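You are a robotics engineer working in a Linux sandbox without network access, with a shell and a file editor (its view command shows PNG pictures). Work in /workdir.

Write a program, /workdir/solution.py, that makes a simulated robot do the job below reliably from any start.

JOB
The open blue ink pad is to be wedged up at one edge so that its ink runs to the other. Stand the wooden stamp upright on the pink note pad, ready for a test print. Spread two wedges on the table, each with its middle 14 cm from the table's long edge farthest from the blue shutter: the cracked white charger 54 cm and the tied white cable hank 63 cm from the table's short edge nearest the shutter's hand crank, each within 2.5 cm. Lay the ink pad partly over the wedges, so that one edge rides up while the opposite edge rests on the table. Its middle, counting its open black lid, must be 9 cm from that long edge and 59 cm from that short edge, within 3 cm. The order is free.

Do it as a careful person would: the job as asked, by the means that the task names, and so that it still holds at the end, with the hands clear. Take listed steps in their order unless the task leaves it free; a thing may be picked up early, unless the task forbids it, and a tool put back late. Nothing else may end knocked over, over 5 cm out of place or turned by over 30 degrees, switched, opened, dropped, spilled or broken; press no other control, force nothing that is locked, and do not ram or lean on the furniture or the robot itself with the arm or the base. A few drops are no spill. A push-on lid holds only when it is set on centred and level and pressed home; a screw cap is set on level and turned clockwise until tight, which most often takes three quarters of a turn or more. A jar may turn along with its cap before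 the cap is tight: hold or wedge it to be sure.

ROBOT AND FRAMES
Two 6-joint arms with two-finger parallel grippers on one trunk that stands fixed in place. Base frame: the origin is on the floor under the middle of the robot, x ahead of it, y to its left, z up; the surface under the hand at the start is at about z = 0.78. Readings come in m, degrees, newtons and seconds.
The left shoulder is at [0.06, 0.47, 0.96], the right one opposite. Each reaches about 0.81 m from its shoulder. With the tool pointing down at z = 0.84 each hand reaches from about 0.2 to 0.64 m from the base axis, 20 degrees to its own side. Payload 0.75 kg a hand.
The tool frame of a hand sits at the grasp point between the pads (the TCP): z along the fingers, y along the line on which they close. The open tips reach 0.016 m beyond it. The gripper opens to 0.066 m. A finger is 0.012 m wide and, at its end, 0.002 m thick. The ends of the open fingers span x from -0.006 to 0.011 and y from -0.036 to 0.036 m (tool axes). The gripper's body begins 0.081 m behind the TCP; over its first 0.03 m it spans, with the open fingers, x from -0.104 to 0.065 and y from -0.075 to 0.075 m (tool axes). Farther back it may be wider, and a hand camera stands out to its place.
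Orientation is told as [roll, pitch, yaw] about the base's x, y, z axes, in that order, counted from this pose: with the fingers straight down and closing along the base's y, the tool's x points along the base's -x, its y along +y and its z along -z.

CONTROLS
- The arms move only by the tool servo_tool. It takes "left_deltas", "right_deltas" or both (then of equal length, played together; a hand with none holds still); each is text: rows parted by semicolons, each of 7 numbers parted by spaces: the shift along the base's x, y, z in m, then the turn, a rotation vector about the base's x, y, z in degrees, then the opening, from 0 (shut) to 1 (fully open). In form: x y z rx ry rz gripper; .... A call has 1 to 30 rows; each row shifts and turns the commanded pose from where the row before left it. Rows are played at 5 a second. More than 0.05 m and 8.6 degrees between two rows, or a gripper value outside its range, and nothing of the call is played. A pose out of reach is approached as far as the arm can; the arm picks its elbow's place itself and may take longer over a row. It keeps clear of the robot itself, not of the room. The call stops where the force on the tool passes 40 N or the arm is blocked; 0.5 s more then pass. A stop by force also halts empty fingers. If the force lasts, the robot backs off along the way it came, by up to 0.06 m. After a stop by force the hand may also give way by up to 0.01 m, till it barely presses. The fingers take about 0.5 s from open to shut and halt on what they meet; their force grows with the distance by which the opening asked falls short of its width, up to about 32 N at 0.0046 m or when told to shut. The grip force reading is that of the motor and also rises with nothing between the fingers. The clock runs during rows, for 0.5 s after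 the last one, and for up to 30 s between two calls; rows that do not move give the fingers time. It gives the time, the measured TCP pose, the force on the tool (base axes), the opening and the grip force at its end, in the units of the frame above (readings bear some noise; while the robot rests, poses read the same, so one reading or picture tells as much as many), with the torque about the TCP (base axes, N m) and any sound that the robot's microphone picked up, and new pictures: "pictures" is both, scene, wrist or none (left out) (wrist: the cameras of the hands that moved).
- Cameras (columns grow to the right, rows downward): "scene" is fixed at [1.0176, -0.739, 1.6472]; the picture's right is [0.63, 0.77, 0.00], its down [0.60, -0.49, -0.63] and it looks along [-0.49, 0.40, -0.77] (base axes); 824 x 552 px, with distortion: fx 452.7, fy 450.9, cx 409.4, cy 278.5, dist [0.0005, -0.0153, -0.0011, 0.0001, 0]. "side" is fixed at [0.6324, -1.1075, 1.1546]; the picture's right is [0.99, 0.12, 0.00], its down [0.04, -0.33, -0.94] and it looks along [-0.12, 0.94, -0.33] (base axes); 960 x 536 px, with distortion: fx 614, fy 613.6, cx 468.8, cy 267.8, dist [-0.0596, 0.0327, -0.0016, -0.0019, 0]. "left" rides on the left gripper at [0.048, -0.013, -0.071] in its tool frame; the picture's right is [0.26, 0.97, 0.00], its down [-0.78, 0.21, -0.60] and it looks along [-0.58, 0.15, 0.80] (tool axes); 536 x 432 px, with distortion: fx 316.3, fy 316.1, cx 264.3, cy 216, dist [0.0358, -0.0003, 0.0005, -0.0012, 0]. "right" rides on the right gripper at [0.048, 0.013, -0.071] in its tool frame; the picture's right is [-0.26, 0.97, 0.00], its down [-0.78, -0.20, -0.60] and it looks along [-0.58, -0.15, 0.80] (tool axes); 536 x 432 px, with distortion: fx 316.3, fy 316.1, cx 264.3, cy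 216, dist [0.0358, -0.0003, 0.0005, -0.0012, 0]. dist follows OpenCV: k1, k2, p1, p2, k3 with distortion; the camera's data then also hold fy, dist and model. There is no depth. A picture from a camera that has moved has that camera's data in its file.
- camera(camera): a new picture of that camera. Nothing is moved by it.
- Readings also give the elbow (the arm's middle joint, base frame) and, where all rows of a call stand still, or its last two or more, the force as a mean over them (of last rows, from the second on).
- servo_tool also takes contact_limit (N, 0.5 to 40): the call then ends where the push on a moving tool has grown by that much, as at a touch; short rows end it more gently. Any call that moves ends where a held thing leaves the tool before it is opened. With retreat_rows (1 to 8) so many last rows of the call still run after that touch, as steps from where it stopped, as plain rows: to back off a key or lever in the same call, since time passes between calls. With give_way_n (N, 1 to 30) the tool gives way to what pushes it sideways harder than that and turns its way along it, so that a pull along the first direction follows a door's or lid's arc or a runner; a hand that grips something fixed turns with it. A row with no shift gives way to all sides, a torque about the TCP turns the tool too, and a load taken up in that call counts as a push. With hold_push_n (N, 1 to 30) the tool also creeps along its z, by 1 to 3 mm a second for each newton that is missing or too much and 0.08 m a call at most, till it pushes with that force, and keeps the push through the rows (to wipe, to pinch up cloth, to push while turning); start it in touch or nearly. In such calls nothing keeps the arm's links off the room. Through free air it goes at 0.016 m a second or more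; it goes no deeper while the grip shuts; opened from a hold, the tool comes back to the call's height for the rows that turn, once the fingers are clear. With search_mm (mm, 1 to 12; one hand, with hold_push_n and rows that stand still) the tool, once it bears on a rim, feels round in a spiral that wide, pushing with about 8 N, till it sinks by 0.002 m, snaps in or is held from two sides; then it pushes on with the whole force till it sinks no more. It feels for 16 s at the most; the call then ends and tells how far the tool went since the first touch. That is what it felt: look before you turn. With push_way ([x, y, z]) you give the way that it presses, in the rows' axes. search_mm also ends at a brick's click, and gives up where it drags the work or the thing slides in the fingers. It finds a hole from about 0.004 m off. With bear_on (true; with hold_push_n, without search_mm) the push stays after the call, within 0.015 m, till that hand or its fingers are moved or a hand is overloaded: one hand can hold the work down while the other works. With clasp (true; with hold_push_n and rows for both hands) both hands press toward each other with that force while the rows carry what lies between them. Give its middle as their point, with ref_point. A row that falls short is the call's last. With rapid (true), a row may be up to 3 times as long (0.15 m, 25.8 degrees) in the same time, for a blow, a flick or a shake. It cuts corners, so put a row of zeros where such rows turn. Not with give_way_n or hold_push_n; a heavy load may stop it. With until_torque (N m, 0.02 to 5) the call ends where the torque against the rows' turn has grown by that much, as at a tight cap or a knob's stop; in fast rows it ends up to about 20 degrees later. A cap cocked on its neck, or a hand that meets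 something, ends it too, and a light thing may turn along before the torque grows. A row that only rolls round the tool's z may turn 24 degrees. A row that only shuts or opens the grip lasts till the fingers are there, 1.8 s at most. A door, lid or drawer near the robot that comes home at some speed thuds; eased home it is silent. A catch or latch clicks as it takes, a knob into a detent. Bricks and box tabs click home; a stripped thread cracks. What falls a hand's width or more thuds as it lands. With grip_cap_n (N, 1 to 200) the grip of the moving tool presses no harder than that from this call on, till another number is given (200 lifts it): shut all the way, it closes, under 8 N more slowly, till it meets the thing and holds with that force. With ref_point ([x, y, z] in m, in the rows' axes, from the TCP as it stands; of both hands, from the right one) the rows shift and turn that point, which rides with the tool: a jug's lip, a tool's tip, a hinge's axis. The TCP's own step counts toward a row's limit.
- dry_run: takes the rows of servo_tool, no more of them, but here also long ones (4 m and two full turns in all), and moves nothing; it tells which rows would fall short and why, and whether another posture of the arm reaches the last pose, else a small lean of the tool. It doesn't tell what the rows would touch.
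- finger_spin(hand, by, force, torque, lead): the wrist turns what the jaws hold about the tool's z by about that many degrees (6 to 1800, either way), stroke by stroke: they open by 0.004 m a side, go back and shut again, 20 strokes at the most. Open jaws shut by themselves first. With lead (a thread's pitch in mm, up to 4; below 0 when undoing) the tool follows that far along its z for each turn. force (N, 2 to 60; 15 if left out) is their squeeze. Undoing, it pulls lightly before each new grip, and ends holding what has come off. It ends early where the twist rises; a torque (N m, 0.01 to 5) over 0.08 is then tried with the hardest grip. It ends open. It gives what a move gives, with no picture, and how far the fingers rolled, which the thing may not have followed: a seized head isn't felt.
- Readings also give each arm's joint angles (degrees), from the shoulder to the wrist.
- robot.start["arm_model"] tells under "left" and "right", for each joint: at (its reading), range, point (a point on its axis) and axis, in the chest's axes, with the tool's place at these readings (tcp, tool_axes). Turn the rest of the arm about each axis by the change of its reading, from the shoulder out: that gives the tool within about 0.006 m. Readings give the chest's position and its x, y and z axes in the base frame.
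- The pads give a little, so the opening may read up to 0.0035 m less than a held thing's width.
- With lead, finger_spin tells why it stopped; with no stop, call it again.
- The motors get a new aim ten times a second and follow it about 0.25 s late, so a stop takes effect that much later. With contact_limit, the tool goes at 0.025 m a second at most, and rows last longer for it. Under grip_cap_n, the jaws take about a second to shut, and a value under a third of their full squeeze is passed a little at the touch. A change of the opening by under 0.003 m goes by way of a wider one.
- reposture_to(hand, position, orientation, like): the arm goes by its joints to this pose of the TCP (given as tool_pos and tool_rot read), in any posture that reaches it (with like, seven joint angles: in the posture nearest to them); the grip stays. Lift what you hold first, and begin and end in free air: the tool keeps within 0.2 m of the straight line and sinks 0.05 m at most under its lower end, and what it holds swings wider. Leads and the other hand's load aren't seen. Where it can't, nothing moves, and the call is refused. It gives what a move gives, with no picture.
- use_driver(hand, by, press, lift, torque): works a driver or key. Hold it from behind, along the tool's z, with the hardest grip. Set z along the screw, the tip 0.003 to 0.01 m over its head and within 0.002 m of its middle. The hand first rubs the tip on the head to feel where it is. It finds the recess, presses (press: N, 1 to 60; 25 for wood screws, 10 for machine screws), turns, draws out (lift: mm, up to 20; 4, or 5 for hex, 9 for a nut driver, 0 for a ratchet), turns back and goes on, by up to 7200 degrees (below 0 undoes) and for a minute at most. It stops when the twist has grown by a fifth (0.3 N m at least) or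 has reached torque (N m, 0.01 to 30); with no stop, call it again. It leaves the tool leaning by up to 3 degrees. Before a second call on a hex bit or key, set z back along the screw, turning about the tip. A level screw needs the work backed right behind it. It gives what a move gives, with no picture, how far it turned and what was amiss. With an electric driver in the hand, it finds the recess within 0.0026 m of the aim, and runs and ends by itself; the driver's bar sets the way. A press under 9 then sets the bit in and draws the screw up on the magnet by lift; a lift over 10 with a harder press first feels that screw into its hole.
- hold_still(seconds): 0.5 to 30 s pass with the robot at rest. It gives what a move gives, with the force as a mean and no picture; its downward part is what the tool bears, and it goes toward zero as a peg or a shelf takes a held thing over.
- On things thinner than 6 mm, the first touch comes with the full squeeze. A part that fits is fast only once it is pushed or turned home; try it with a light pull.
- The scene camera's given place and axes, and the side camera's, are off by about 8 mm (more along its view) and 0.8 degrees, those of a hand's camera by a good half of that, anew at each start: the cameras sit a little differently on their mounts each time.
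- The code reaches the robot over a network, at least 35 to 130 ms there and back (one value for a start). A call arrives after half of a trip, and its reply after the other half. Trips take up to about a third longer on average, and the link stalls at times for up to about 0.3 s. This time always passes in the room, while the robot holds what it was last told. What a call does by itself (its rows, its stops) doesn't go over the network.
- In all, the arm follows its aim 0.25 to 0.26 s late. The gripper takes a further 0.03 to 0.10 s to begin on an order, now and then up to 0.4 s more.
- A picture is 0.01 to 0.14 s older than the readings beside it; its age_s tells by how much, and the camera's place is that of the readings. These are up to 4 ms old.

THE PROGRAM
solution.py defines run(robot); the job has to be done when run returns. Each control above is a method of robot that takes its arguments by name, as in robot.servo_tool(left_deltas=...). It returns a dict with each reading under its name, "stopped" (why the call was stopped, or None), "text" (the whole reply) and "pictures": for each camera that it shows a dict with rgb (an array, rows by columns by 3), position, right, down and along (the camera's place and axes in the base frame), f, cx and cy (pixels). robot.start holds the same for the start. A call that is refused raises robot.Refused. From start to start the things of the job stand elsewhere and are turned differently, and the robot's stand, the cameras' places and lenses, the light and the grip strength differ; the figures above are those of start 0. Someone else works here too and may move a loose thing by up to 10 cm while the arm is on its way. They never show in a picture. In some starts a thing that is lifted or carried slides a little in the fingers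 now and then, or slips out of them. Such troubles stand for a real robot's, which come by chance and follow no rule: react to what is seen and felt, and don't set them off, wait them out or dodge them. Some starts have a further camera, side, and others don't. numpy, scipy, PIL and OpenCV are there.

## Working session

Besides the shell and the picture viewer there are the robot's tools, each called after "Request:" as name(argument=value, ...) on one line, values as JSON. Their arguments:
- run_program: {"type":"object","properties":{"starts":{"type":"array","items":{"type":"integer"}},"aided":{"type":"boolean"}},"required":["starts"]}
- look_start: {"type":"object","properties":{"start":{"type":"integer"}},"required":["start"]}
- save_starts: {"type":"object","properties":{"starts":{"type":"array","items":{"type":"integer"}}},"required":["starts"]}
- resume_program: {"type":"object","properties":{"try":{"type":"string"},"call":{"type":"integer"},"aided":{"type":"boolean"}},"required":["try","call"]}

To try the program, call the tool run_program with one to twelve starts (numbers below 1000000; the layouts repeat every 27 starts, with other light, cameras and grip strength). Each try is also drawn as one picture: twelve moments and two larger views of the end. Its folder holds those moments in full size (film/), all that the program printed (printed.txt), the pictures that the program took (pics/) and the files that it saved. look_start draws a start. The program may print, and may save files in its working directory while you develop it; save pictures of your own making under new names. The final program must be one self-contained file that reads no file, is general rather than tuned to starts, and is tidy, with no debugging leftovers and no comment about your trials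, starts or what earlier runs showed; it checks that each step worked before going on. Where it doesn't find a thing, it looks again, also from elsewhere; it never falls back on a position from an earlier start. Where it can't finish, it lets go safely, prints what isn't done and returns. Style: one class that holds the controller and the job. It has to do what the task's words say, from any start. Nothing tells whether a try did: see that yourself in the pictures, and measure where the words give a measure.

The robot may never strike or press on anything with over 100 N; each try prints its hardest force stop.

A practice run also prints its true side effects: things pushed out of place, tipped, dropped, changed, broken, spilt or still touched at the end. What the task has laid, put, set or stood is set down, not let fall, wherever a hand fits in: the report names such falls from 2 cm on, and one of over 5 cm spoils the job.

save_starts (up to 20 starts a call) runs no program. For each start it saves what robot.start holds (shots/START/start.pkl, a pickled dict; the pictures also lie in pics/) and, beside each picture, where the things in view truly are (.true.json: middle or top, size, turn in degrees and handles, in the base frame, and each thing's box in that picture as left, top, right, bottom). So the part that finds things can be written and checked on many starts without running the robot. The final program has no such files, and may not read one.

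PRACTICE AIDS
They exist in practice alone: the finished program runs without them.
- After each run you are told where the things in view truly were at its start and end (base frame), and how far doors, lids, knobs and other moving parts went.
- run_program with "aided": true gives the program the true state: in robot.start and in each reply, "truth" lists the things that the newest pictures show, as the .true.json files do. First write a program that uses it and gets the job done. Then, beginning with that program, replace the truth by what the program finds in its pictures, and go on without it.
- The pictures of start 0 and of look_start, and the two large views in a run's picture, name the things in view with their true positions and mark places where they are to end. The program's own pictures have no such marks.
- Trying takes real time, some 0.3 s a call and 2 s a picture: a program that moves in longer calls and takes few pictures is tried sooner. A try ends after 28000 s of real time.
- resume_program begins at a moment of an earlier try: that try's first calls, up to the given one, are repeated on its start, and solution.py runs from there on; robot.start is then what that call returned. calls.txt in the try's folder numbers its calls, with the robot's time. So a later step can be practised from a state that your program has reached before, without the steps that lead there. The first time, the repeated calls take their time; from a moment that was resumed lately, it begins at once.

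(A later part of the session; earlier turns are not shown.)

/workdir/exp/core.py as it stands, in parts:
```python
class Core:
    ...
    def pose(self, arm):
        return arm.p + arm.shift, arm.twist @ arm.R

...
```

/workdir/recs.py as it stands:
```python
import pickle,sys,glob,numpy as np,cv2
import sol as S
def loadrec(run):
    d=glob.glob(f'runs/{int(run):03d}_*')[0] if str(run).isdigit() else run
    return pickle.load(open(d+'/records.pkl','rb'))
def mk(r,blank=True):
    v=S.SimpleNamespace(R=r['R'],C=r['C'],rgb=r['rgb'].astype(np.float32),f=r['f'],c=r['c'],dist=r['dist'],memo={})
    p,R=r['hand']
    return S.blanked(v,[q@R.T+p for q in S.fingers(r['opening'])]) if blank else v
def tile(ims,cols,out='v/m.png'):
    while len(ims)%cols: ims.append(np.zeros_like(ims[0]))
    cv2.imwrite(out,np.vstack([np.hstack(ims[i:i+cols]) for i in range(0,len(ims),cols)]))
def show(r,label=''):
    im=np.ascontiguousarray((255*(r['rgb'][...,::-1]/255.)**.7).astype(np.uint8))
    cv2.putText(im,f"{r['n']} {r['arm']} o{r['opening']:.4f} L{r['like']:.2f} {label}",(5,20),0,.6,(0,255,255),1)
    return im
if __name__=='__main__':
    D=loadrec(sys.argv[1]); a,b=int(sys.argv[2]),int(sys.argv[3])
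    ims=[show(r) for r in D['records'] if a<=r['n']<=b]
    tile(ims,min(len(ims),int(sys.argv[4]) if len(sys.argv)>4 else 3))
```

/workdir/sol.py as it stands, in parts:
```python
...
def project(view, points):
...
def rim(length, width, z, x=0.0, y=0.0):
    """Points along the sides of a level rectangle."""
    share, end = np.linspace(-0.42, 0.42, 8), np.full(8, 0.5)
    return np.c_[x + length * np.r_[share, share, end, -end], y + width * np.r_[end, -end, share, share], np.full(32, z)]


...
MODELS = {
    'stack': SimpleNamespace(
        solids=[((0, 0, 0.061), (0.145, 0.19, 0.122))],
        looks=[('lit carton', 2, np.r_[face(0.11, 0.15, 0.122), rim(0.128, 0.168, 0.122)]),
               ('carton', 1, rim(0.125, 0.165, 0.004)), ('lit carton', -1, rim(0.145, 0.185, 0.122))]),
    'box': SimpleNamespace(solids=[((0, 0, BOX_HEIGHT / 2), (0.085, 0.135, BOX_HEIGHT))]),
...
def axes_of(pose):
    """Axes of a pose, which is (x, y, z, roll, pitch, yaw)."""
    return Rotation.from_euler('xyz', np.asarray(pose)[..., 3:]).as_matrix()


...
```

Request:
run_program(starts=[1,7,10,5], aided=true)

```text
start 1: the program ran to its end; ended at 246 s after 100 calls; force stops 0; side effects: none; picture: runs/015_start1/film.png
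truly, at the start (base frame, m): rubber stamp middle [0.609, -0.251, 0.819], turned 65.0 degrees; sticky notes middle [0.456, -0.285, 0.785], turned -46.0 degrees; cracked wall charger middle [0.536, -0.142, 0.793], turned -115.0 degrees; packing table top [0.68, 0.0, 0.78], turned -90.0 degrees; tied cable hank middle [0.587, 0.055, 0.788], turned -90.0 degrees; ink pad middle [0.5, 0.238, 0.849], turned 0.0 degrees; flap of the unsealed speaker box middle [0.5, 0.173, 0.812], turned to 0.0 degrees (shut 0.0, open 70.0); unsealed speaker box middle [0.5, 0.238, 0.811], turned 0.0 degrees; curled stray label middle [0.638, 0.028, 0.78], turned 115.0 degrees; curled stray label end middle [0.644, 0.031, 0.784], turned to -64.0 degrees (shut 0.0, open 90.0); label sheet middle [0.706, 0.075, 0.78], turned -83.0 degrees
truly, at the end (base frame, m): rubber stamp middle [0.458, -0.285, 0.829], turned 45.0 degrees; sticky notes middle [0.456, -0.285, 0.785], turned -46.0 degrees; cracked wall charger middle [0.445, 0.059, 0.793], turned 0.0 degrees; packing table top [0.68, 0.0, 0.78], turned -90.0 degrees; tied cable hank middle [0.432, -0.018, 0.788], turned -90.0 degrees; ink pad middle [0.379, 0.024, 0.802], turned 1.0 degrees; unsealed speaker box middle [0.5, 0.238, 0.811], turned 0.0 degrees
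truly, parts that move: flap of the unsealed speaker box turns from 0 (shut) to 70 (open) degrees: 0 at the start, 0 to 0 on the way, 0 at the end; curled stray label end turns from 0 (shut) to 90 (open) degrees: -64 at the start, -64 to -64 on the way, -64 at the end; second strip of backing paper turns from 0 (shut) to 100 (open) degrees: -4 at the start, -4 to -4 on the way, -4 at the end; end of the label in the ninth column of the first  turns from 0 (shut) to 90 (open) degrees: -0 at the start, -0 to -0 on the way, -0 at the end; end of the label in the tenth column of the first  turns from 0 (shut) to 90 (open) degrees: -0 at the start, -0 to -0 on the way, -0 at the end; end of the label in the eighth column of the first turns from 0 (shut) to 90 (open) degrees: -0 at the start, -0 to -0 on the way, -0 at the end; end of the label in the sixth column of the first  turns from 0 (shut) to 90 (open) degrees: -0 at the start, -0 to -0 on the way, -0 at the end; seal end of the sealed speaker box marked f turns from 0 (shut) to 90 (open) degrees: 90 at the start, 90 to 90 on the way, 90 at the end
The job is done.
cpu 66 s, robot 242 s, calls 99
SCORE charger 5,-11 z13 t0 y-90 | hank -8,2 z8 t0 y0 | stamp 2,0 z49 t0 y45 | pad -11,4 z22 t16 y1

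start 7: the program ran to its end; ended at 253 s after 102 calls; force stops 0; side effects: none; picture: runs/015_start7/film.png
truly, at the start (base frame, m): rubber stamp middle [0.475, -0.358, 0.819], turned -94.0 degrees; sticky notes middle [0.441, -0.126, 0.785], turned 106.0 degrees; cracked wall charger middle [0.513, -0.241, 0.793], turned 85.0 degrees; packing table top [0.63, 0.05, 0.78], turned -90.0 degrees; tied cable hank middle [0.519, 0.02, 0.788], turned -90.0 degrees; ink pad middle [0.45, 0.295, 0.849], turned 0.0 degrees; seal label middle [0.657, -0.232, 0.899], turned 94.0 degrees; seal end of the sealed speaker box marked f middle [0.661, -0.232, 0.903], turned to 90.0 degrees (shut 0.0, open 90.0); flap of the sealed speaker box marked f middle [0.658, -0.231, 0.874], turned to -0.0 degrees (shut 0.0, open 70.0); seal end of the loosely sealed speaker box middle [0.657, -0.321, 0.907], turned to 22.0 degrees (shut 0.0, open 90.0); seal label middle [0.655, -0.321, 0.899], turned 95.0 degrees; seal label middle [0.657, -0.229, 0.837], turned 97.0 degrees; flap of the loosely sealed speaker box middle [0.657, -0.322, 0.874], turned to -0.0 degrees (shut 0.0, open 70.0); flap of the unsealed speaker box middle [0.45, 0.23, 0.812], turned to 0.0 degrees (shut 0.0, open 70.0); flap of the sealed speaker box marked d middle [0.659, -0.23, 0.812], turned to 0.0 degrees (shut 0.0, open 70.0); seal label middle [0.657, -0.319, 0.837], turned 96.0 degrees
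truly, at the end (base frame, m): rubber stamp middle [0.441, -0.127, 0.829], turned -68.0 degrees; sticky notes middle [0.441, -0.126, 0.785], turned 107.0 degrees; cracked wall charger middle [0.396, 0.128, 0.793], turned 179.0 degrees; packing table top [0.63, 0.05, 0.78], turned -90.0 degrees; tied cable hank middle [0.382, 0.026, 0.788], turned -89.0 degrees; ink pad middle [0.334, 0.067, 0.804], turned 2.0 degrees; unsealed speaker box middle [0.45, 0.295, 0.811], turned 0.0 degrees; flap of the unsealed speaker box middle [0.45, 0.23, 0.812], turned to 0.0 degrees (shut 0.0, open 70.0)
truly, parts that move: seal end of the sealed speaker box marked f turns from 0 (shut) to 90 (open) degrees: 90 at the start, 90 to 90 on the way, 90 at the end; flap of the sealed speaker box marked f turns from 0 (shut) to 70 (open) degrees: -0 at the start, -0 to -0 on the way, -0 at the end; seal end of the loosely sealed speaker box turns from 0 (shut) to 90 (open) degrees: 22 at the start, 22 to 22 on the way, 22 at the end; flap of the loosely sealed speaker box turns from 0 (shut) to 70 (open) degrees: -0 at the start, -0 to -0 on the way, -0 at the end; flap of the unsealed speaker box turns from 0 (shut) to 70 (open) degrees: 0 at the start, 0 to 0 on the way, 0 at the end; flap of the sealed speaker box marked d turns from 0 (shut) to 70 (open) degrees: 0 at the start, 0 to 0 on the way, 0 at the end; curled stray label end turns from 0 (shut) to 90 (open) degrees: -64 at the start, -64 to -64 on the way, -64 at the end; second strip of backing paper turns from 0 (shut) to 100 (open) degrees: -4 at the start, -4 to -4 on the way, -4 at the end
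The job is done.
cpu 66 s, robot 248 s, calls 101
SCORE charger 6,8 z13 t0 y89 | hank -8,-4 z8 t0 y1 | stamp 0,-1 z49 t0 y-68 | pad -6,-3 z24 t13 y2

start 10: the program ran to its end; ended at 349 s after 143 calls; force stops 0; side effects: none; picture: runs/015_start10/film.png
truly, at the start (base frame, m): rubber stamp middle [0.558, -0.453, 0.819], turned -109.0 degrees; sticky notes middle [0.409, -0.399, 0.785], turned 62.0 degrees; cracked wall charger middle [0.656, -0.169, 0.793], turned 19.0 degrees; packing table top [0.63, 0.0, 0.78], turned -90.0 degrees; tied cable hank middle [0.468, -0.079, 0.788], turned -90.0 degrees; ink pad middle [0.493, 0.2, 0.849], turned 0.0 degrees; flap of the unsealed speaker box middle [0.493, 0.135, 0.812], turned to 0.0 degrees (shut 0.0, open 70.0); unsealed speaker box middle [0.493, 0.2, 0.811], turned 0.0 degrees; curled stray label middle [0.588, 0.028, 0.78], turned 115.0 degrees; curled stray label end middle [0.594, 0.031, 0.784], turned to -64.0 degrees (shut 0.0, open 90.0); label sheet middle [0.656, 0.075, 0.78], turned -83.0 degrees; seal label middle [0.657, -0.282, 0.899], turned 94.0 degrees; seal end of the sealed speaker box marked f middle [0.661, -0.282, 0.903], turned to 90.0 degrees (shut 0.0, open 90.0); seal end of the loosely sealed speaker box middle [0.657, -0.371, 0.907], turned to 22.0 degrees (shut 0.0, open 90.0); flap of the sealed speaker box marked f middle [0.658, -0.281, 0.874], turned to -0.0 degrees (shut 0.0, open 70.0); seal label middle [0.655, -0.371, 0.899], turned 95.0 degrees
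truly, at the end (base frame, m): rubber stamp middle [0.408, -0.4, 0.829], turned -118.0 degrees; sticky notes middle [0.409, -0.399, 0.785], turned 62.0 degrees; cracked wall charger middle [0.394, 0.076, 0.793], turned -3.0 degrees; packing table top [0.63, 0.0, 0.78], turned -90.0 degrees; tied cable hank middle [0.382, -0.019, 0.788], turned -90.0 degrees; ink pad middle [0.333, 0.021, 0.803], turned 2.0 degrees; unsealed speaker box middle [0.493, 0.2, 0.811], turned 0.0 degrees; flap of the unsealed speaker box middle [0.493, 0.135, 0.812], turned to 0.0 degrees (shut 0.0, open 70.0); seal end of the loosely sealed speaker box middle [0.657, -0.371, 0.907], turned to 22.0 degrees (shut 0.0, open 90.0); seal label middle [0.655, -0.371, 0.899], turned 95.0 degrees; seal label middle [0.657, -0.282, 0.899], turned 94.0 degrees
truly, parts that move: flap of the unsealed speaker box turns from 0 (shut) to 70 (open) degrees: 0 at the start, 0 to 0 on the way, 0 at the end; curled stray label end turns from 0 (shut) to 90 (open) degrees: -64 at the start, -64 to -64 on the way, -64 at the end; seal end of the sealed speaker box marked f turns from 0 (shut) to 90 (open) degrees: 90 at the start, 90 to 90 on the way, 90 at the end; seal end of the loosely sealed speaker box turns from 0 (shut) to 90 (open) degrees: 22 at the start, 22 to 22 on the way, 22 at the end; flap of the sealed speaker box marked f turns from 0 (shut) to 70 (open) degrees: -0 at the start, -0 to -0 on the way, -0 at the end; flap of the loosely sealed speaker box turns from 0 (shut) to 70 (open) degrees: -0 at the start, -0 to -0 on the way, -0 at the end; second strip of backing paper turns from 0 (shut) to 100 (open) degrees: -4 at the start, -4 to -4 on the way, -4 at the end; end of the label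 in the tenth column of the first  turns from 0 (shut) to 90 (open) degrees: -0 at the start, -0 to -0 on the way, -0 at the end
Looking again, because the fingers missed the charger.
The job is done.
cpu 96 s, robot 344 s, calls 142
SCORE charger 4,6 z13 t0 y-93 | hank -8,1 z8 t0 y0 | stamp -1,-1 z49 t0 y-118 | pad -7,1 z23 t12 y2

start 5: the program ran to its end; ended at 326 s after 123 calls; force stops 0; side effects: none; picture: runs/015_start5/film.png
truly, at the start (base frame, m): rubber stamp middle [0.504, -0.237, 0.819], turned -100.0 degrees; sticky notes middle [0.454, -0.097, 0.785], turned -173.0 degrees; cracked wall charger middle [0.571, -0.027, 0.793], turned -60.0 degrees; packing table top [0.68, 0.05, 0.78], turned -90.0 degrees; tied cable hank middle [0.568, -0.09, 0.788], turned -90.0 degrees; ink pad middle [0.5, 0.34, 0.849], turned 0.0 degrees; flap of the unsealed speaker box middle [0.5, 0.275, 0.812], turned to 0.0 degrees (shut 0.0, open 70.0); unsealed speaker box middle [0.5, 0.34, 0.811], turned 0.0 degrees; seal label middle [0.707, -0.232, 0.899], turned 94.0 degrees; seal end of the sealed speaker box marked f middle [0.711, -0.232, 0.903], turned to 90.0 degrees (shut 0.0, open 90.0); flap of the sealed speaker box marked f middle [0.708, -0.231, 0.874], turned to -0.0 degrees (shut 0.0, open 70.0); seal label middle [0.707, -0.229, 0.837], turned 97.0 degrees; seal end of the loosely sealed speaker box middle [0.707, -0.321, 0.907], turned to 22.0 degrees (shut 0.0, open 90.0); seal label middle [0.705, -0.321, 0.899], turned 95.0 degrees; flap of the sealed speaker box marked d middle [0.709, -0.23, 0.812], turned to 0.0 degrees (shut 0.0, open 70.0); flap of the loosely sealed speaker box middle [0.707, -0.322, 0.874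], turned to -0.0 degrees (shut 0.0, open 70.0)
truly, at the end (base frame, m): rubber stamp middle [0.452, -0.098, 0.829], turned -81.0 degrees; sticky notes middle [0.454, -0.097, 0.785], turned -173.0 degrees; cracked wall charger middle [0.447, 0.112, 0.793], turned -13.0 degrees; packing table top [0.68, 0.05, 0.78], turned -90.0 degrees; tied cable hank middle [0.432, 0.028, 0.788], turned -90.0 degrees; ink pad middle [0.383, 0.068, 0.804], turned 2.0 degrees; unsealed speaker box middle [0.5, 0.34, 0.811], turned 0.0 degrees; flap of the unsealed speaker box middle [0.5, 0.275, 0.812], turned to -0.0 degrees (shut 0.0, open 70.0)
truly, parts that move: flap of the unsealed speaker box turns from 0 (shut) to 70 (open) degrees: 0 at the start, 0 to 0 on the way, -0 at the end; seal end of the sealed speaker box marked f turns from 0 (shut) to 90 (open) degrees: 90 at the start, 90 to 90 on the way, 90 at the end; flap of the sealed speaker box marked f turns from 0 (shut) to 70 (open) degrees: -0 at the start, -0 to -0 on the way, -0 at the end; seal end of the loosely sealed speaker box turns from 0 (shut) to 90 (open) degrees: 22 at the start, 22 to 22 on the way, 22 at the end; flap of the sealed speaker box marked d turns from 0 (shut) to 70 (open) degrees: 0 at the start, 0 to 0 on the way, 0 at the end; flap of the loosely sealed speaker box turns from 0 (shut) to 70 (open) degrees: -0 at the start, -0 to -0 on the way, -0 at the end; second strip of backing paper turns from 0 (shut) to 100 (open) degrees: -4 at the start, -4 to -4 on the way, -4 at the end; end of the label in the first column of the first  turns from 0 (shut) to 90 (open) degrees: -0 at the start, -0 to -0 on the way, -0 at the end
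Looking again, because the fingers missed the charger.
The job is done.
cpu 87 s, robot 321 s, calls 122
SCORE charger 7,-8 z13 t0 y-103 | hank -8,-2 z8 t0 y0 | stamp -2,-1 z49 t0 y-81 | pad -7,-2 z24 t12 y2
```

```bash
cd /workdir; for s in 1 7 10 5; do echo == $s; grep -v "survey" runs/015_start$s/log.txt | cut -c1-170; done
```

```text
== 1
[8 26s]   spot hand charger 0.83/0.83 -130 -150 13 r0 p0 y-22 | err 14 -8 -0 y-177 tilt0 loc 0.94
[8 26s] pick charger right skew 0 lean 27 roll -7 [ 43.  53.  58. -27.  66.  78.]
[10 34s]   spot hand charger 0.67/0.67 -129 -148 13 r0 p0 y-23 | err 15 -6 -0 y-178 tilt0 loc 0.77
[15 43s]   held 0.0463
[16 49s]     move right [-236.   65.  826.] err [ 3. -1.  1.] [-0.2  4.1  0. ] q [ 49.  61.  38.  19.  61. -44.] want [ 50.  57.  46.  17.  54. -44.] F [-9.9, -12.5, 1.1]
[17 50s] put charger -234 75 13 r0 p0 y90 
[21 56s]   let go from 0.0450 F [13.5, 15.1, -3.7]
[25 64s]   spot hand charger 0.76/0.76 -236 75 13 r0 p0 y89 | err -0 16 -0 y179 tilt0 loc 0.91
[26 70s]     move right [-453. -340. 1020.] err [-0.  1. 15.] [ 0.8 -1.2  0.1] q [ 37. -29. 122.   2.  86.  14.] want [ 36. -27. 124.   3.  84.  14.] F [8.6, 7.9, 4.5] o 
[31 84s]   spot hand hank 0.76/0.76 -94 54 8 r0 p0 y-180 | err -1 -1 -0 y-180 tilt0 loc 0.96
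[31 84s] pick hank left skew 0 lean 33 roll 0 [ 44.  62.  42. -25.  54.  55.]
[33 90s]   spot hand hank 0.57/0.57 -92 54 8 r0 p0 y180 | err 1 -1 -0 y180 tilt0 loc 0.76
[38 100s]   held 0.0173
[40 104s] put hank -249 -20 8 r0 p0 y-180 
[43 109s]   let go from 0.0173 F [-5.7, 12.5, -3.0]
[48 119s]   spot hand hank 0.79/0.79 -247 -19 8 r0 p0 y-179 | err 1 -1 -0 y-179 tilt0 loc 0.89
[49 125s]     move left [-453.  318. 1020.] err [ 2. -2. 15.] [-0.5 -1.9 -0.2] q [ 40. -25. 119.   2.  85.  14.] want [ 39. -25. 122.   3.  84.  13.] F [8.1, -8.9, 4.5] o
[52 133s]   spot hand notes 0.99/0.99 -225 -286 5 r0 p0 y-136 | err -1 -1 -0 y-90 tilt0 loc 0.92
[54 138s]   spot hand stamp 0.94/0.95 -73 -253 39 r0 p0 y-115 | err -2 -2 -0 y180 tilt0 loc 0.95
[54 138s] pick stamp right skew 0 lean 13 roll 0 [ 20.  48.  58.   6.  62. -13.]
[56 143s]   spot hand stamp 0.86/0.90 -72 -252 39 r0 p0 y-116 | err -1 -1 -0 y179 tilt0 loc 0.95
[61 153s]   held 0.0268
[62 156s]     move right [-220. -284.  866.] err [ 5.  2. 15.] [-0.6 -1.4  0.5] q [ 25.  17. 105.  -2.  45.  17.] want [ 25.  18. 106.  -1.  44.  16.] F [17.1, 7.4, -3.2]
[63 156s]   spot hand notes 0.29/0.71 -224 -285 5 r0 p0 y-136 | err -0 -0 -0 y-90 tilt0 loc -0.49
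[63 156s] put stamp -225 -286 49 r0 p0 y-136 
[66 163s]   let go from 0.0268 F [1.6, 0.3, 0.6]
[71 171s]   spot hand stamp 0.93/0.93 -222 -286 49 r0 p0 y-135 | err 0 -1 -0 y-180 tilt0 loc 0.94
[75 186s]   spot hand charger 0.52/0.73 -237 77 13 r0 p0 y90 | err -1 18 -0 y-180 tilt0 loc 0.87
[75 186s]   spot hand hank 0.71/0.71 -248 -19 8 r0 p0 y-179 | err 0 -1 -0 y-179 tilt0 loc 0.87
[77 193s]   spot hand pad 0.87/0.89 -181 239 69 r0 p0 y-0 | err -1 1 -0 y-0 tilt0 loc 0.95
[77 193s] pick pad left skew 0 lean 0 roll 0 [ 23.  44.  60.   3.  77. -68.]
[79 201s]   spot hand pad 0.49/0.79 -182 239 69 r0 p0 y1 | err -2 1 -0 y1 tilt0 loc 0.90
[86 213s]   held 0.0020
[88 218s] put pad -297 20 23 r0 p-16 y0 
[92 225s]   let go from 0.0020 F [9.5, -14.0, -4.5]
[97 234s]   spot hand pad 0.71/0.84 -298 23 14 r-6 p-16 y2 | err 3 -1 -8 y1 tilt16 loc 0.90
[99 242s]   spot scene pad 0.69/0.69 -305 19 14 r-6 p-16 y5 | err -4 -5 -8 y4 tilt16 
The job is done.
cpu 66 s, robot 242 s, calls 99
SCORE charger 5,-11 z13 t0 y-90 | hank -8,2 z8 t0 y0 | stamp 2,0 z49 t0 y45 | pad -11,4 z22 t16 y1
== 7
[8 26s]   spot hand charger 0.82/0.82 -120 -291 13 r0 p0 y-1 | err -3 0 -0 y4 tilt0 loc 0.96
[8 26s] pick charger right skew 0 lean 27 roll -7 [ 35.  32. 100. -35.  36.  63.]
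[10 34s]   spot hand charger 0.51/0.52 -116 -292 13 r-0 p0 y-0 | err 1 -1 -0 y5 tilt0 loc 0.76
[14 43s]   held 0.0473
[16 49s] put charger -234 75 13 r0 p0 y90 
[20 56s]   let go from 0.0458 F [-7.1, -12.1, -4.2]
[24 63s]   spot hand charger 0.87/0.87 -236 75 13 r-0 p0 y90 | err -2 -3 -0 y1 tilt0 loc 0.94
[25 70s]     move right [-410. -379. 1020.] err [-1.  6. 18.] [ 1.  -1.6  0.1] q [ 42. -28. 121.   2.  85.  18.] want [ 40. -27. 124.   2.  83.  16.] F [8.6, 8.8, 2.7] o 
[30 85s]   spot hand hank 0.74/0.74 -112 -33 8 r0 p0 y-179 | err -1 -3 -0 y-179 tilt0 loc 0.94
[30 85s] pick hank left skew 0 lean 33 roll 0 [ 54.  62.  44. -35.  59.  66.]
[32 92s]   spot hand hank 0.53/0.53 -111 -30 8 r0 p0 y179 | err 0 -0 -0 y179 tilt0 loc 0.85
[39 103s]   held 0.0171
[41 107s] put hank -249 -20 8 r0 p0 y-180 
[46 113s]   let go from 0.0171 F [-1.9, 2.4, 0.2]
[51 124s]   spot hand hank 0.80/0.80 -248 -26 8 r0 p0 y-178 | err 0 -2 -0 y-179 tilt0 loc 0.92
[55 139s]   spot hand notes 1.00/1.00 -189 -178 5 r0 p0 y-164 | err -0 -2 -0 y90 tilt0 loc 0.95
[57 144s]   spot hand stamp 0.92/0.92 -155 -410 39 r0 p0 y-99 | err 0 -2 -0 y-5 tilt0 loc 0.91
[57 144s] pick stamp right skew 0 lean 0 roll 0 [14. 26. 98.  2. 56. -5.]
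[59 150s]   spot hand stamp 0.93/0.93 -155 -410 39 r0 p0 y-99 | err -0 -2 -0 y-5 tilt0 loc 0.89
[64 160s]   held 0.0262
[66 164s]   spot hand notes 0.33/0.73 -187 -176 5 r0 p0 y-161 | err 2 0 -0 y93 tilt0 loc 0.86
[66 164s] put stamp -189 -178 49 r0 p0 y-74 
[69 169s]   let go from 0.0262 F [10.4, 10.2, 2.5]
[74 178s]   spot hand stamp 0.94/0.94 -188 -178 49 r0 p0 y-69 | err 1 -1 -0 y-1 tilt0 loc 0.95
[78 193s]   spot hand charger 0.60/0.78 -235 76 13 r-0 p0 y88 | err -1 -2 -0 y-1 tilt0 loc 0.89
[78 193s]   spot hand hank 0.67/0.67 -249 -26 8 r0 p0 y-179 | err -1 -2 -0 y-180 tilt0 loc 0.89
[80 200s]   spot hand pad 0.87/0.89 -181 244 69 r0 p0 y0 | err -1 -1 -0 y0 tilt0 loc 0.96
[80 200s] pick pad left skew 0 lean 0 roll 0 [ 21.  29.  88.  -4.  62. -71.]
[82 208s]   spot hand pad 0.55/0.82 -183 244 69 r0 p0 y1 | err -3 -1 -0 y1 tilt0 loc 0.92
[88 220s]   held 0.0023
[90 225s] put pad -297 20 23 r0 p-16 y0 
[94 232s]   let go from 0.0023 F [-0.3, 0.0, -5.2]
[99 241s]   spot hand pad 0.71/0.83 -294 17 20 r1 p-11 y2 | err 2 -0 -4 y0 tilt13 loc 0.92
The job is done.
cpu 66 s, robot 248 s, calls 101
SCORE charger 6,8 z13 t0 y89 | hank -8,-4 z8 t0 y1 | stamp 0,-1 z49 t0 y-68 | pad -6,-3 z24 t13 y2
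== 10
[8 24s]   spot hand hank 0.84/0.84 -161 -80 8 r0 p0 y-180 | err 1 -1 -0 y-180 tilt0 loc 0.92
[8 24s] pick hank right skew 0 lean 0 roll 0 [43. 53. 55.  3. 71. 43.]
[10 31s]   spot hand hank 0.75/0.78 -162 -82 8 r0 p0 y-178 | err 0 -3 -0 y-178 tilt0 loc 0.83
[17 43s]   held 0.0178
[19 46s] put hank -249 -20 8 r0 p0 y-180 
[24 54s]   let go from 0.0178 F [0.4, 0.1, -0.9]
[29 63s]   spot hand hank 0.84/0.84 -248 -20 8 r0 p0 y-180 | err 0 -1 -0 y-180 tilt0 loc 0.92
[30 69s]     move right [-395. -334. 1020.] err [-0. -1. 14.] [ 0.2 -1.3  0.2] q [ 37. -27. 120.   2.  85.  12.] want [ 36. -26. 122.   3.  83.  11.] F [8.4, 8.9, 4.1] o 
[33 79s]   spot hand notes 1.00/1.00 -222 -401 5 r0 p0 y152 | err -1 -2 -0 y90 tilt0 loc 0.89
[35 84s]   spot hand stamp 0.95/0.95 -70 -456 39 r0 p0 y-109 | err 2 -3 -0 y0 tilt0 loc 0.94
[35 84s] pick stamp right skew 0 lean 0 roll 0 [  1.  38.  77.   3.  65. -10.]
[37 88s]   spot hand stamp 0.97/0.97 -72 -456 39 r0 p0 y-109 | err 0 -3 -0 y0 tilt0 loc 0.94
[43 99s]   held 0.0262
[45 102s]   spot hand notes 0.33/0.73 -213 -404 5 r0 p0 y156 | err 8 -5 -0 y94 tilt0 loc 0.86
[45 102s] put stamp -222 -401 49 r0 p0 y-118 
[48 107s]   let go from 0.0262 F [-1.2, -0.6, -3.3]
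[53 116s]   spot hand stamp 0.91/0.91 -221 -403 49 r-0 p0 y-114 | err 1 -3 -0 y4 tilt0 loc 0.92
[55 120s]   spot scene notes 0.77/0.77 -222 -402 5 r0 p0 y153 | err -1 -3 -0 y91 tilt0 
[59 134s]   spot hand charger 0.84/0.84 24 -169 13 r0 p0 y-70 | err -2 -0 -0 y1 tilt0 loc 0.94
[59 134s] pick charger right skew -13 lean 39 roll 0 [ 32.  51.  65. -29.  30.  48.]
[61 141s]   spot hand charger 0.70/0.71 26 -169 13 r0 p0 y-71 | err -0 0 -0 y0 tilt0 loc 0.79
[65 149s]   held 0.0518
[67 155s] put charger -228 75 13 r0 p0 y-79 
[71 162s]   let go from 0.0518 F [-3.4, -7.0, 0.4]
[75 170s]   spot hand charger 0.84/0.84 -228 92 13 r0 p0 y106 | err -5 14 -0 y-180 tilt0 loc 0.93
[76 177s]     move right [-395. -334. 1020.] err [-0.  1. 17.] [ 0.2 -1.3 -0.2] q [ 37. -27. 120.   3.  85.  13.] want [ 37. -26. 123.   3.  83.  12.] F [7.7, 8.5, 3.1] o
[77 177s]   spot scene notes 0.77/0.77 -222 -402 5 r0 p0 y153 | err -1 -3 -0 y91 tilt0 
[81 193s]   spot hand charger 0.72/0.72 -223 77 13 r0 p0 y-72 | err -0 -1 -0 y2 tilt0 loc 0.94
[81 193s] pick charger left skew 0 lean 15 roll 7 [ 53.  51.  61. -10.  78. -14.]
[83 200s]   spot hand charger 0.71/0.73 -223 78 13 r0 p0 y-72 | err -0 0 -0 y2 tilt0 loc 0.74
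Looking again, because the fingers missed the charger.
[87 208s]   let go from 0.0000 F [2.8, -6.2, 2.9]
[90 218s]     move left [-395.  324. 1020.] err [ 5. -4. 16.] [ 0.  -1.9  0.6] q [ 41. -25. 119.  -1.  83.  18.] want [ 40. -25. 122.   1.  81.  16.] F [8.0, -8.0, 3.7] o
[92 219s]   spot scene notes 0.77/0.77 -222 -402 5 r0 p0 y153 | err -1 -3 -0 y91 tilt0 
[92 219s]   spot scene charger 0.52/0.79 -229 171 13 r0 p0 y-72 | err 0 0 -0 y2 tilt0 
[94 229s]   spot hand charger 0.64/0.75 -235 187 13 r0 p0 y107 | err -6 16 -0 y-179 tilt0 loc 0.94
[98 239s]   spot hand charger 0.63/0.65 -229 171 13 r0 p0 y-74 | err -0 -0 -0 y0 tilt0 loc 0.94
[98 239s] pick charger left skew 0 lean 20 roll 0 [ 49.  27. 106. -27.  41.  86.]
[100 247s]   spot hand charger 0.32/0.39 -230 174 13 r0 p0 y-71 | err -1 3 -0 y3 tilt0 loc 0.81
[104 255s]   held 0.0517
[106 258s] put charger -234 75 13 r0 p0 y-90 
[109 262s]   let go from 0.0517 F [3.7, -6.1, -0.5]
[113 271s]   spot hand charger 0.74/0.74 -237 75 13 r0 p0 y-92 | err -1 -1 -0 y1 tilt0 loc 0.94
[115 276s]   spot scene notes 0.77/0.77 -222 -402 5 r0 p0 y153 | err -1 -3 -0 y91 tilt0 
[117 287s]   spot hand charger 0.60/0.82 -236 73 13 r0 p0 y-92 | err -0 -3 -0 y1 tilt0 loc 0.91
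[117 287s]   spot hand hank 0.62/0.62 -248 -22 8 r0 p0 y-180 | err -0 -3 -0 y-180 tilt0 loc 0.91
[119 294s]   spot hand pad 0.85/0.89 -138 199 69 r-0 p0 y1 | err -1 -1 -0 y1 tilt0 loc 0.94
[119 294s] pick pad left skew 0 lean 0 roll 0 [ 27.  44.  60.   1.  74. -61.]
[121 303s]   spot hand pad 0.50/0.78 -137 200 69 r-0 p0 y-1 | err 0 0 -0 y-1 tilt0 loc 0.93
[129 316s]   held 0.0021
[131 322s] put pad -297 20 23 r0 p-16 y0 
[135 328s]   let go from 0.0021 F [8.7, -15.4, -3.4]
[140 337s]   spot hand pad 0.67/0.81 -293 21 19 r0 p-12 y2 | err 4 -0 -4 y0 tilt12 loc 0.93
[142 344s]   spot scene notes 0.77/0.77 -222 -402 5 r0 p0 y153 | err -1 -3 -0 y91 tilt0 
The job is done.
cpu 96 s, robot 344 s, calls 142
SCORE charger 4,6 z13 t0 y-93 | hank -8,1 z8 t0 y0 | stamp -1,-1 z49 t0 y-118 | pad -7,1 z23 t12 y2
== 5
[8 24s]   spot hand charger 0.82/0.84 -95 -68 13 r0 p0 y29 | err 14 9 -0 y179 tilt0 loc 0.95
[8 24s] pick charger left skew 13 lean 39 roll 0 [ 42.  61.  45.   9.  35. -11.]
[10 31s]   spot hand charger 0.56/0.65 -96 -69 13 r0 p0 y31 | err 13 8 -0 y-179 tilt0 loc 0.78
Looking again, because the fingers missed the charger.
[14 39s]   let go from 0.0000 F [-18.8, 18.6, 3.0]
[17 50s]     move left [-450.  275. 1020.] err [ 3. -4. 25.] [-0.4 -2.3  0. ] q [ 40. -26. 118.  -0.  86.  16.] want [ 39. -25. 122.   1.  84.  14.] F [10.2, -10.1, 4.9] 
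[19 53s]   spot scene charger 0.81/0.81 -76 -93 13 r0 p0 y-150 | err -1 -1 -0 y1 tilt0 
[20 62s]     move right [-233. -162.  936.] err [ -1.   1. -17.] [-1.2  1.6  0.4] q [43. 40. 56.  0. 86.  2.] want [43. 38. 57.  0. 85.  2.] F [9.0, 8.2, 3.9] o 0.0660
[21 63s]   spot hand charger 0.90/0.92 -62 -84 13 r0 p0 y29 | err 13 8 -0 y-180 tilt0 loc 0.92
[25 76s]   spot hand hank 0.77/0.78 -112 -140 8 r0 p0 y179 | err -0 -0 -0 y179 tilt0 loc 0.93
[25 76s] pick hank right skew 0 lean 26 roll 0 [ 42.  54.  57. -21.  50.  55.]
[27 82s]   spot hand hank 0.58/0.61 -112 -140 8 r0 p0 y-180 | err 0 -0 -0 y-180 tilt0 loc 0.71
[33 93s]   held 0.0177
[35 98s] put hank -249 -20 8 r0 p0 y-180 
[38 103s]   let go from 0.0177 F [-8.1, -16.3, -0.8]
[43 113s]   spot hand hank 0.76/0.76 -248 -22 8 r0 p0 y-180 | err -0 0 -0 y-180 tilt0 loc 0.94
[44 118s]     move right [-450. -383. 1020.] err [ 2. -0. 18.] [ 0.5 -1.7  0. ] q [ 38. -28. 121.   2.  85.  14.] want [ 38. -27. 124.   3.  82.  13.] F [9.1, 8.1, 3.3] o
[49 134s]   spot hand charger 0.93/0.93 -62 -84 13 r0 p0 y30 | err 13 8 -0 y-179 tilt0 loc 0.93
[49 134s] pick charger right skew 0 lean 33 roll 7 [  42.   63.   42.  -16.   45. -160.]
[52 145s]   spot hand charger 0.74/0.79 -61 -83 13 r0 p0 y30 | err 14 9 -0 y-179 tilt0 loc 0.79
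[58 156s]     move right [-78. -92. 832.] err [ -2.  -1. -15.] [-0.6  1.1  0.3] q [  41.   61.   41.  -14.   46. -162.] want [  41.   60.   42.  -15.   46. -162.] F [6.8,
[58 156s]   held 0.0451
[61 172s] put charger -228 75 13 r0 p0 y79 
[66 179s]   let go from 0.0451 F [2.9, 3.0, -3.5]
[69 189s]     move right [-343.  -72.  936.] err [-0.  1. 10.] [-3.2  3.4  0.1] q [57. 41. 49.  4. 93.  2.] want [57. 37. 59.  3. 83.  2.] F [16.0, 25.3, 1.5] o 0.0659
[70 190s]   spot hand charger 0.90/0.90 -231 78 13 r0 p0 y76 | err 2 16 -0 y179 tilt0 loc 0.93
[71 196s]     move right [-450. -383. 1020.] err [ 0.  1. 16.] [ 0.8 -1.6 -0. ] q [ 39. -28. 121.   2.  84.  14.] want [ 38. -27. 123.   3.  82.  14.] F [8.5, 7.6, 3.2] o
[74 208s]   spot hand notes 0.99/1.00 -226 -147 5 r0 p0 y98 | err -0 -0 -0 y-89 tilt0 loc 0.90
[76 213s]   spot hand stamp 0.94/0.94 -176 -288 39 r0 p0 y73 | err 0 -1 -0 y173 tilt0 loc 0.92
[76 213s] pick stamp right skew 0 lean 0 roll 0 [26. 37. 78.  3. 64. 15.]
[78 219s]   spot hand stamp 0.97/0.97 -175 -288 39 r0 p0 y80 | err 1 -1 -0 y180 tilt0 loc 0.92
[83 229s]   held 0.0262
[85 233s]   spot hand notes 0.32/0.73 -221 -147 5 r0 p0 y99 | err 5 0 -0 y-88 tilt0 loc 0.79
[85 233s] put stamp -226 -147 49 r0 p0 y98 
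[88 238s]   let go from 0.0262 F [-0.5, -0.6, -0.8]
[93 247s]   spot hand stamp 0.94/0.94 -226 -149 49 r0 p0 y99 | err 2 -1 -0 y-180 tilt0 loc 0.94
[97 263s]   spot hand charger 0.55/0.76 -234 62 13 r0 p0 y-100 | err -1 -0 -0 y3 tilt0 loc 0.85
[97 263s]   spot hand hank 0.68/0.68 -249 -23 8 r0 p0 y-179 | err -1 -1 -0 y-179 tilt0 loc 0.85
[99 269s]   spot hand pad 0.85/0.88 -181 291 69 r0 p0 y1 | err -1 1 -0 y1 tilt0 loc 0.97
[99 269s] pick pad left skew 0 lean 0 roll 0 [ 12.  37.  74.   0.  70. -76.]
[101 277s]   spot hand pad 0.54/0.82 -183 290 69 r0 p0 y1 | err -3 0 -0 y1 tilt0 loc 0.90
[108 290s]   held 0.0022
[110 295s] put pad -298 20 23 r0 p-16 y0 
[115 304s]   let go from 0.0022 F [1.2, -1.0, -6.2]
[120 314s]   spot hand pad 0.71/0.84 -294 18 19 r1 p-11 y2 | err 3 0 -5 y-0 tilt12 loc 0.88
The job is done.
cpu 87 s, robot 321 s, calls 122
SCORE charger 7,-8 z13 t0 y-103 | hank -8,-2 z8 t0 y0 | stamp -2,-1 z49 t0 y-81 | pad -7,-2 z24 t12 y2
```

```bash
cd /workdir && cat > crops.py <<'EOF'
import recs, numpy as np, sol as S, cv2, sys
NAMES={'pad':('ink pad',0),'notes':('sticky notes',0),'stamp':('rubber stamp',0),'charger':('cracked wall charger',-90),'hank':('tied cable hank',90)}
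def true_pose(r,name):
    t=r['truth'][NAMES[name][0]]; c=np.r_[r['truth']['packing table']['top'][:2],0]
    return np.r_[np.r_[t['centre'][:2],t['foot_top_z'][0]]-c,0,0,np.radians(t['yaw']+NAMES[name][1])]
def crop(r,name,pose=None,half=0.06,size=380,pts=None):
    v=recs.mk(r); pose=true_pose(r,name) if pose is None else pose
    c=S.project(v,pose[:3]+(0,0,.012)); d=np.linalg.norm(pose[:3]-v.C); h=half/d*316
    M=np.array([[size/2/h,0,size/2-c[0]*size/2/h],[0,size/2/h,size/2-c[1]*size/2/h]])
    im=cv2.warpAffine(np.ascontiguousarray((255*(r['rgb'][...,::-1]/255.)**.7).astype(np.uint8)),M,(size,size),flags=cv2.INTER_CUBIC)
    if pts is not None:
        for q in S.project(v,pts@S.axes_of(pose).T+pose[:3]):
            cv2.circle(im,tuple(int(x) for x in M@np.r_[q,1]),1,(0,0,255),-1)
    cv2.putText(im,f"{r['n']}",(5,20),0,.6,(0,255,255),1)
    return im
if __name__=='__main__':
    ims=[]
    for s,ns in ((1,(8,10,25,75)),(7,(8,24,78)),(10,(59,75,81,94,113)),(5,(8,21,70))):
        D=recs.loadrec(f'runs/015_start{s}')
        for r in D['records']:
            if r['n'] in ns: ims.append(crop(r,'charger',pts=np.r_[S.MODELS['charger'].looks[-1][2],S.rim(0.052,0.046,0.026,-0.009)]))
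    recs.tile(ims,5)
EOF
python3 crops.py
```

```text
(no output)
```

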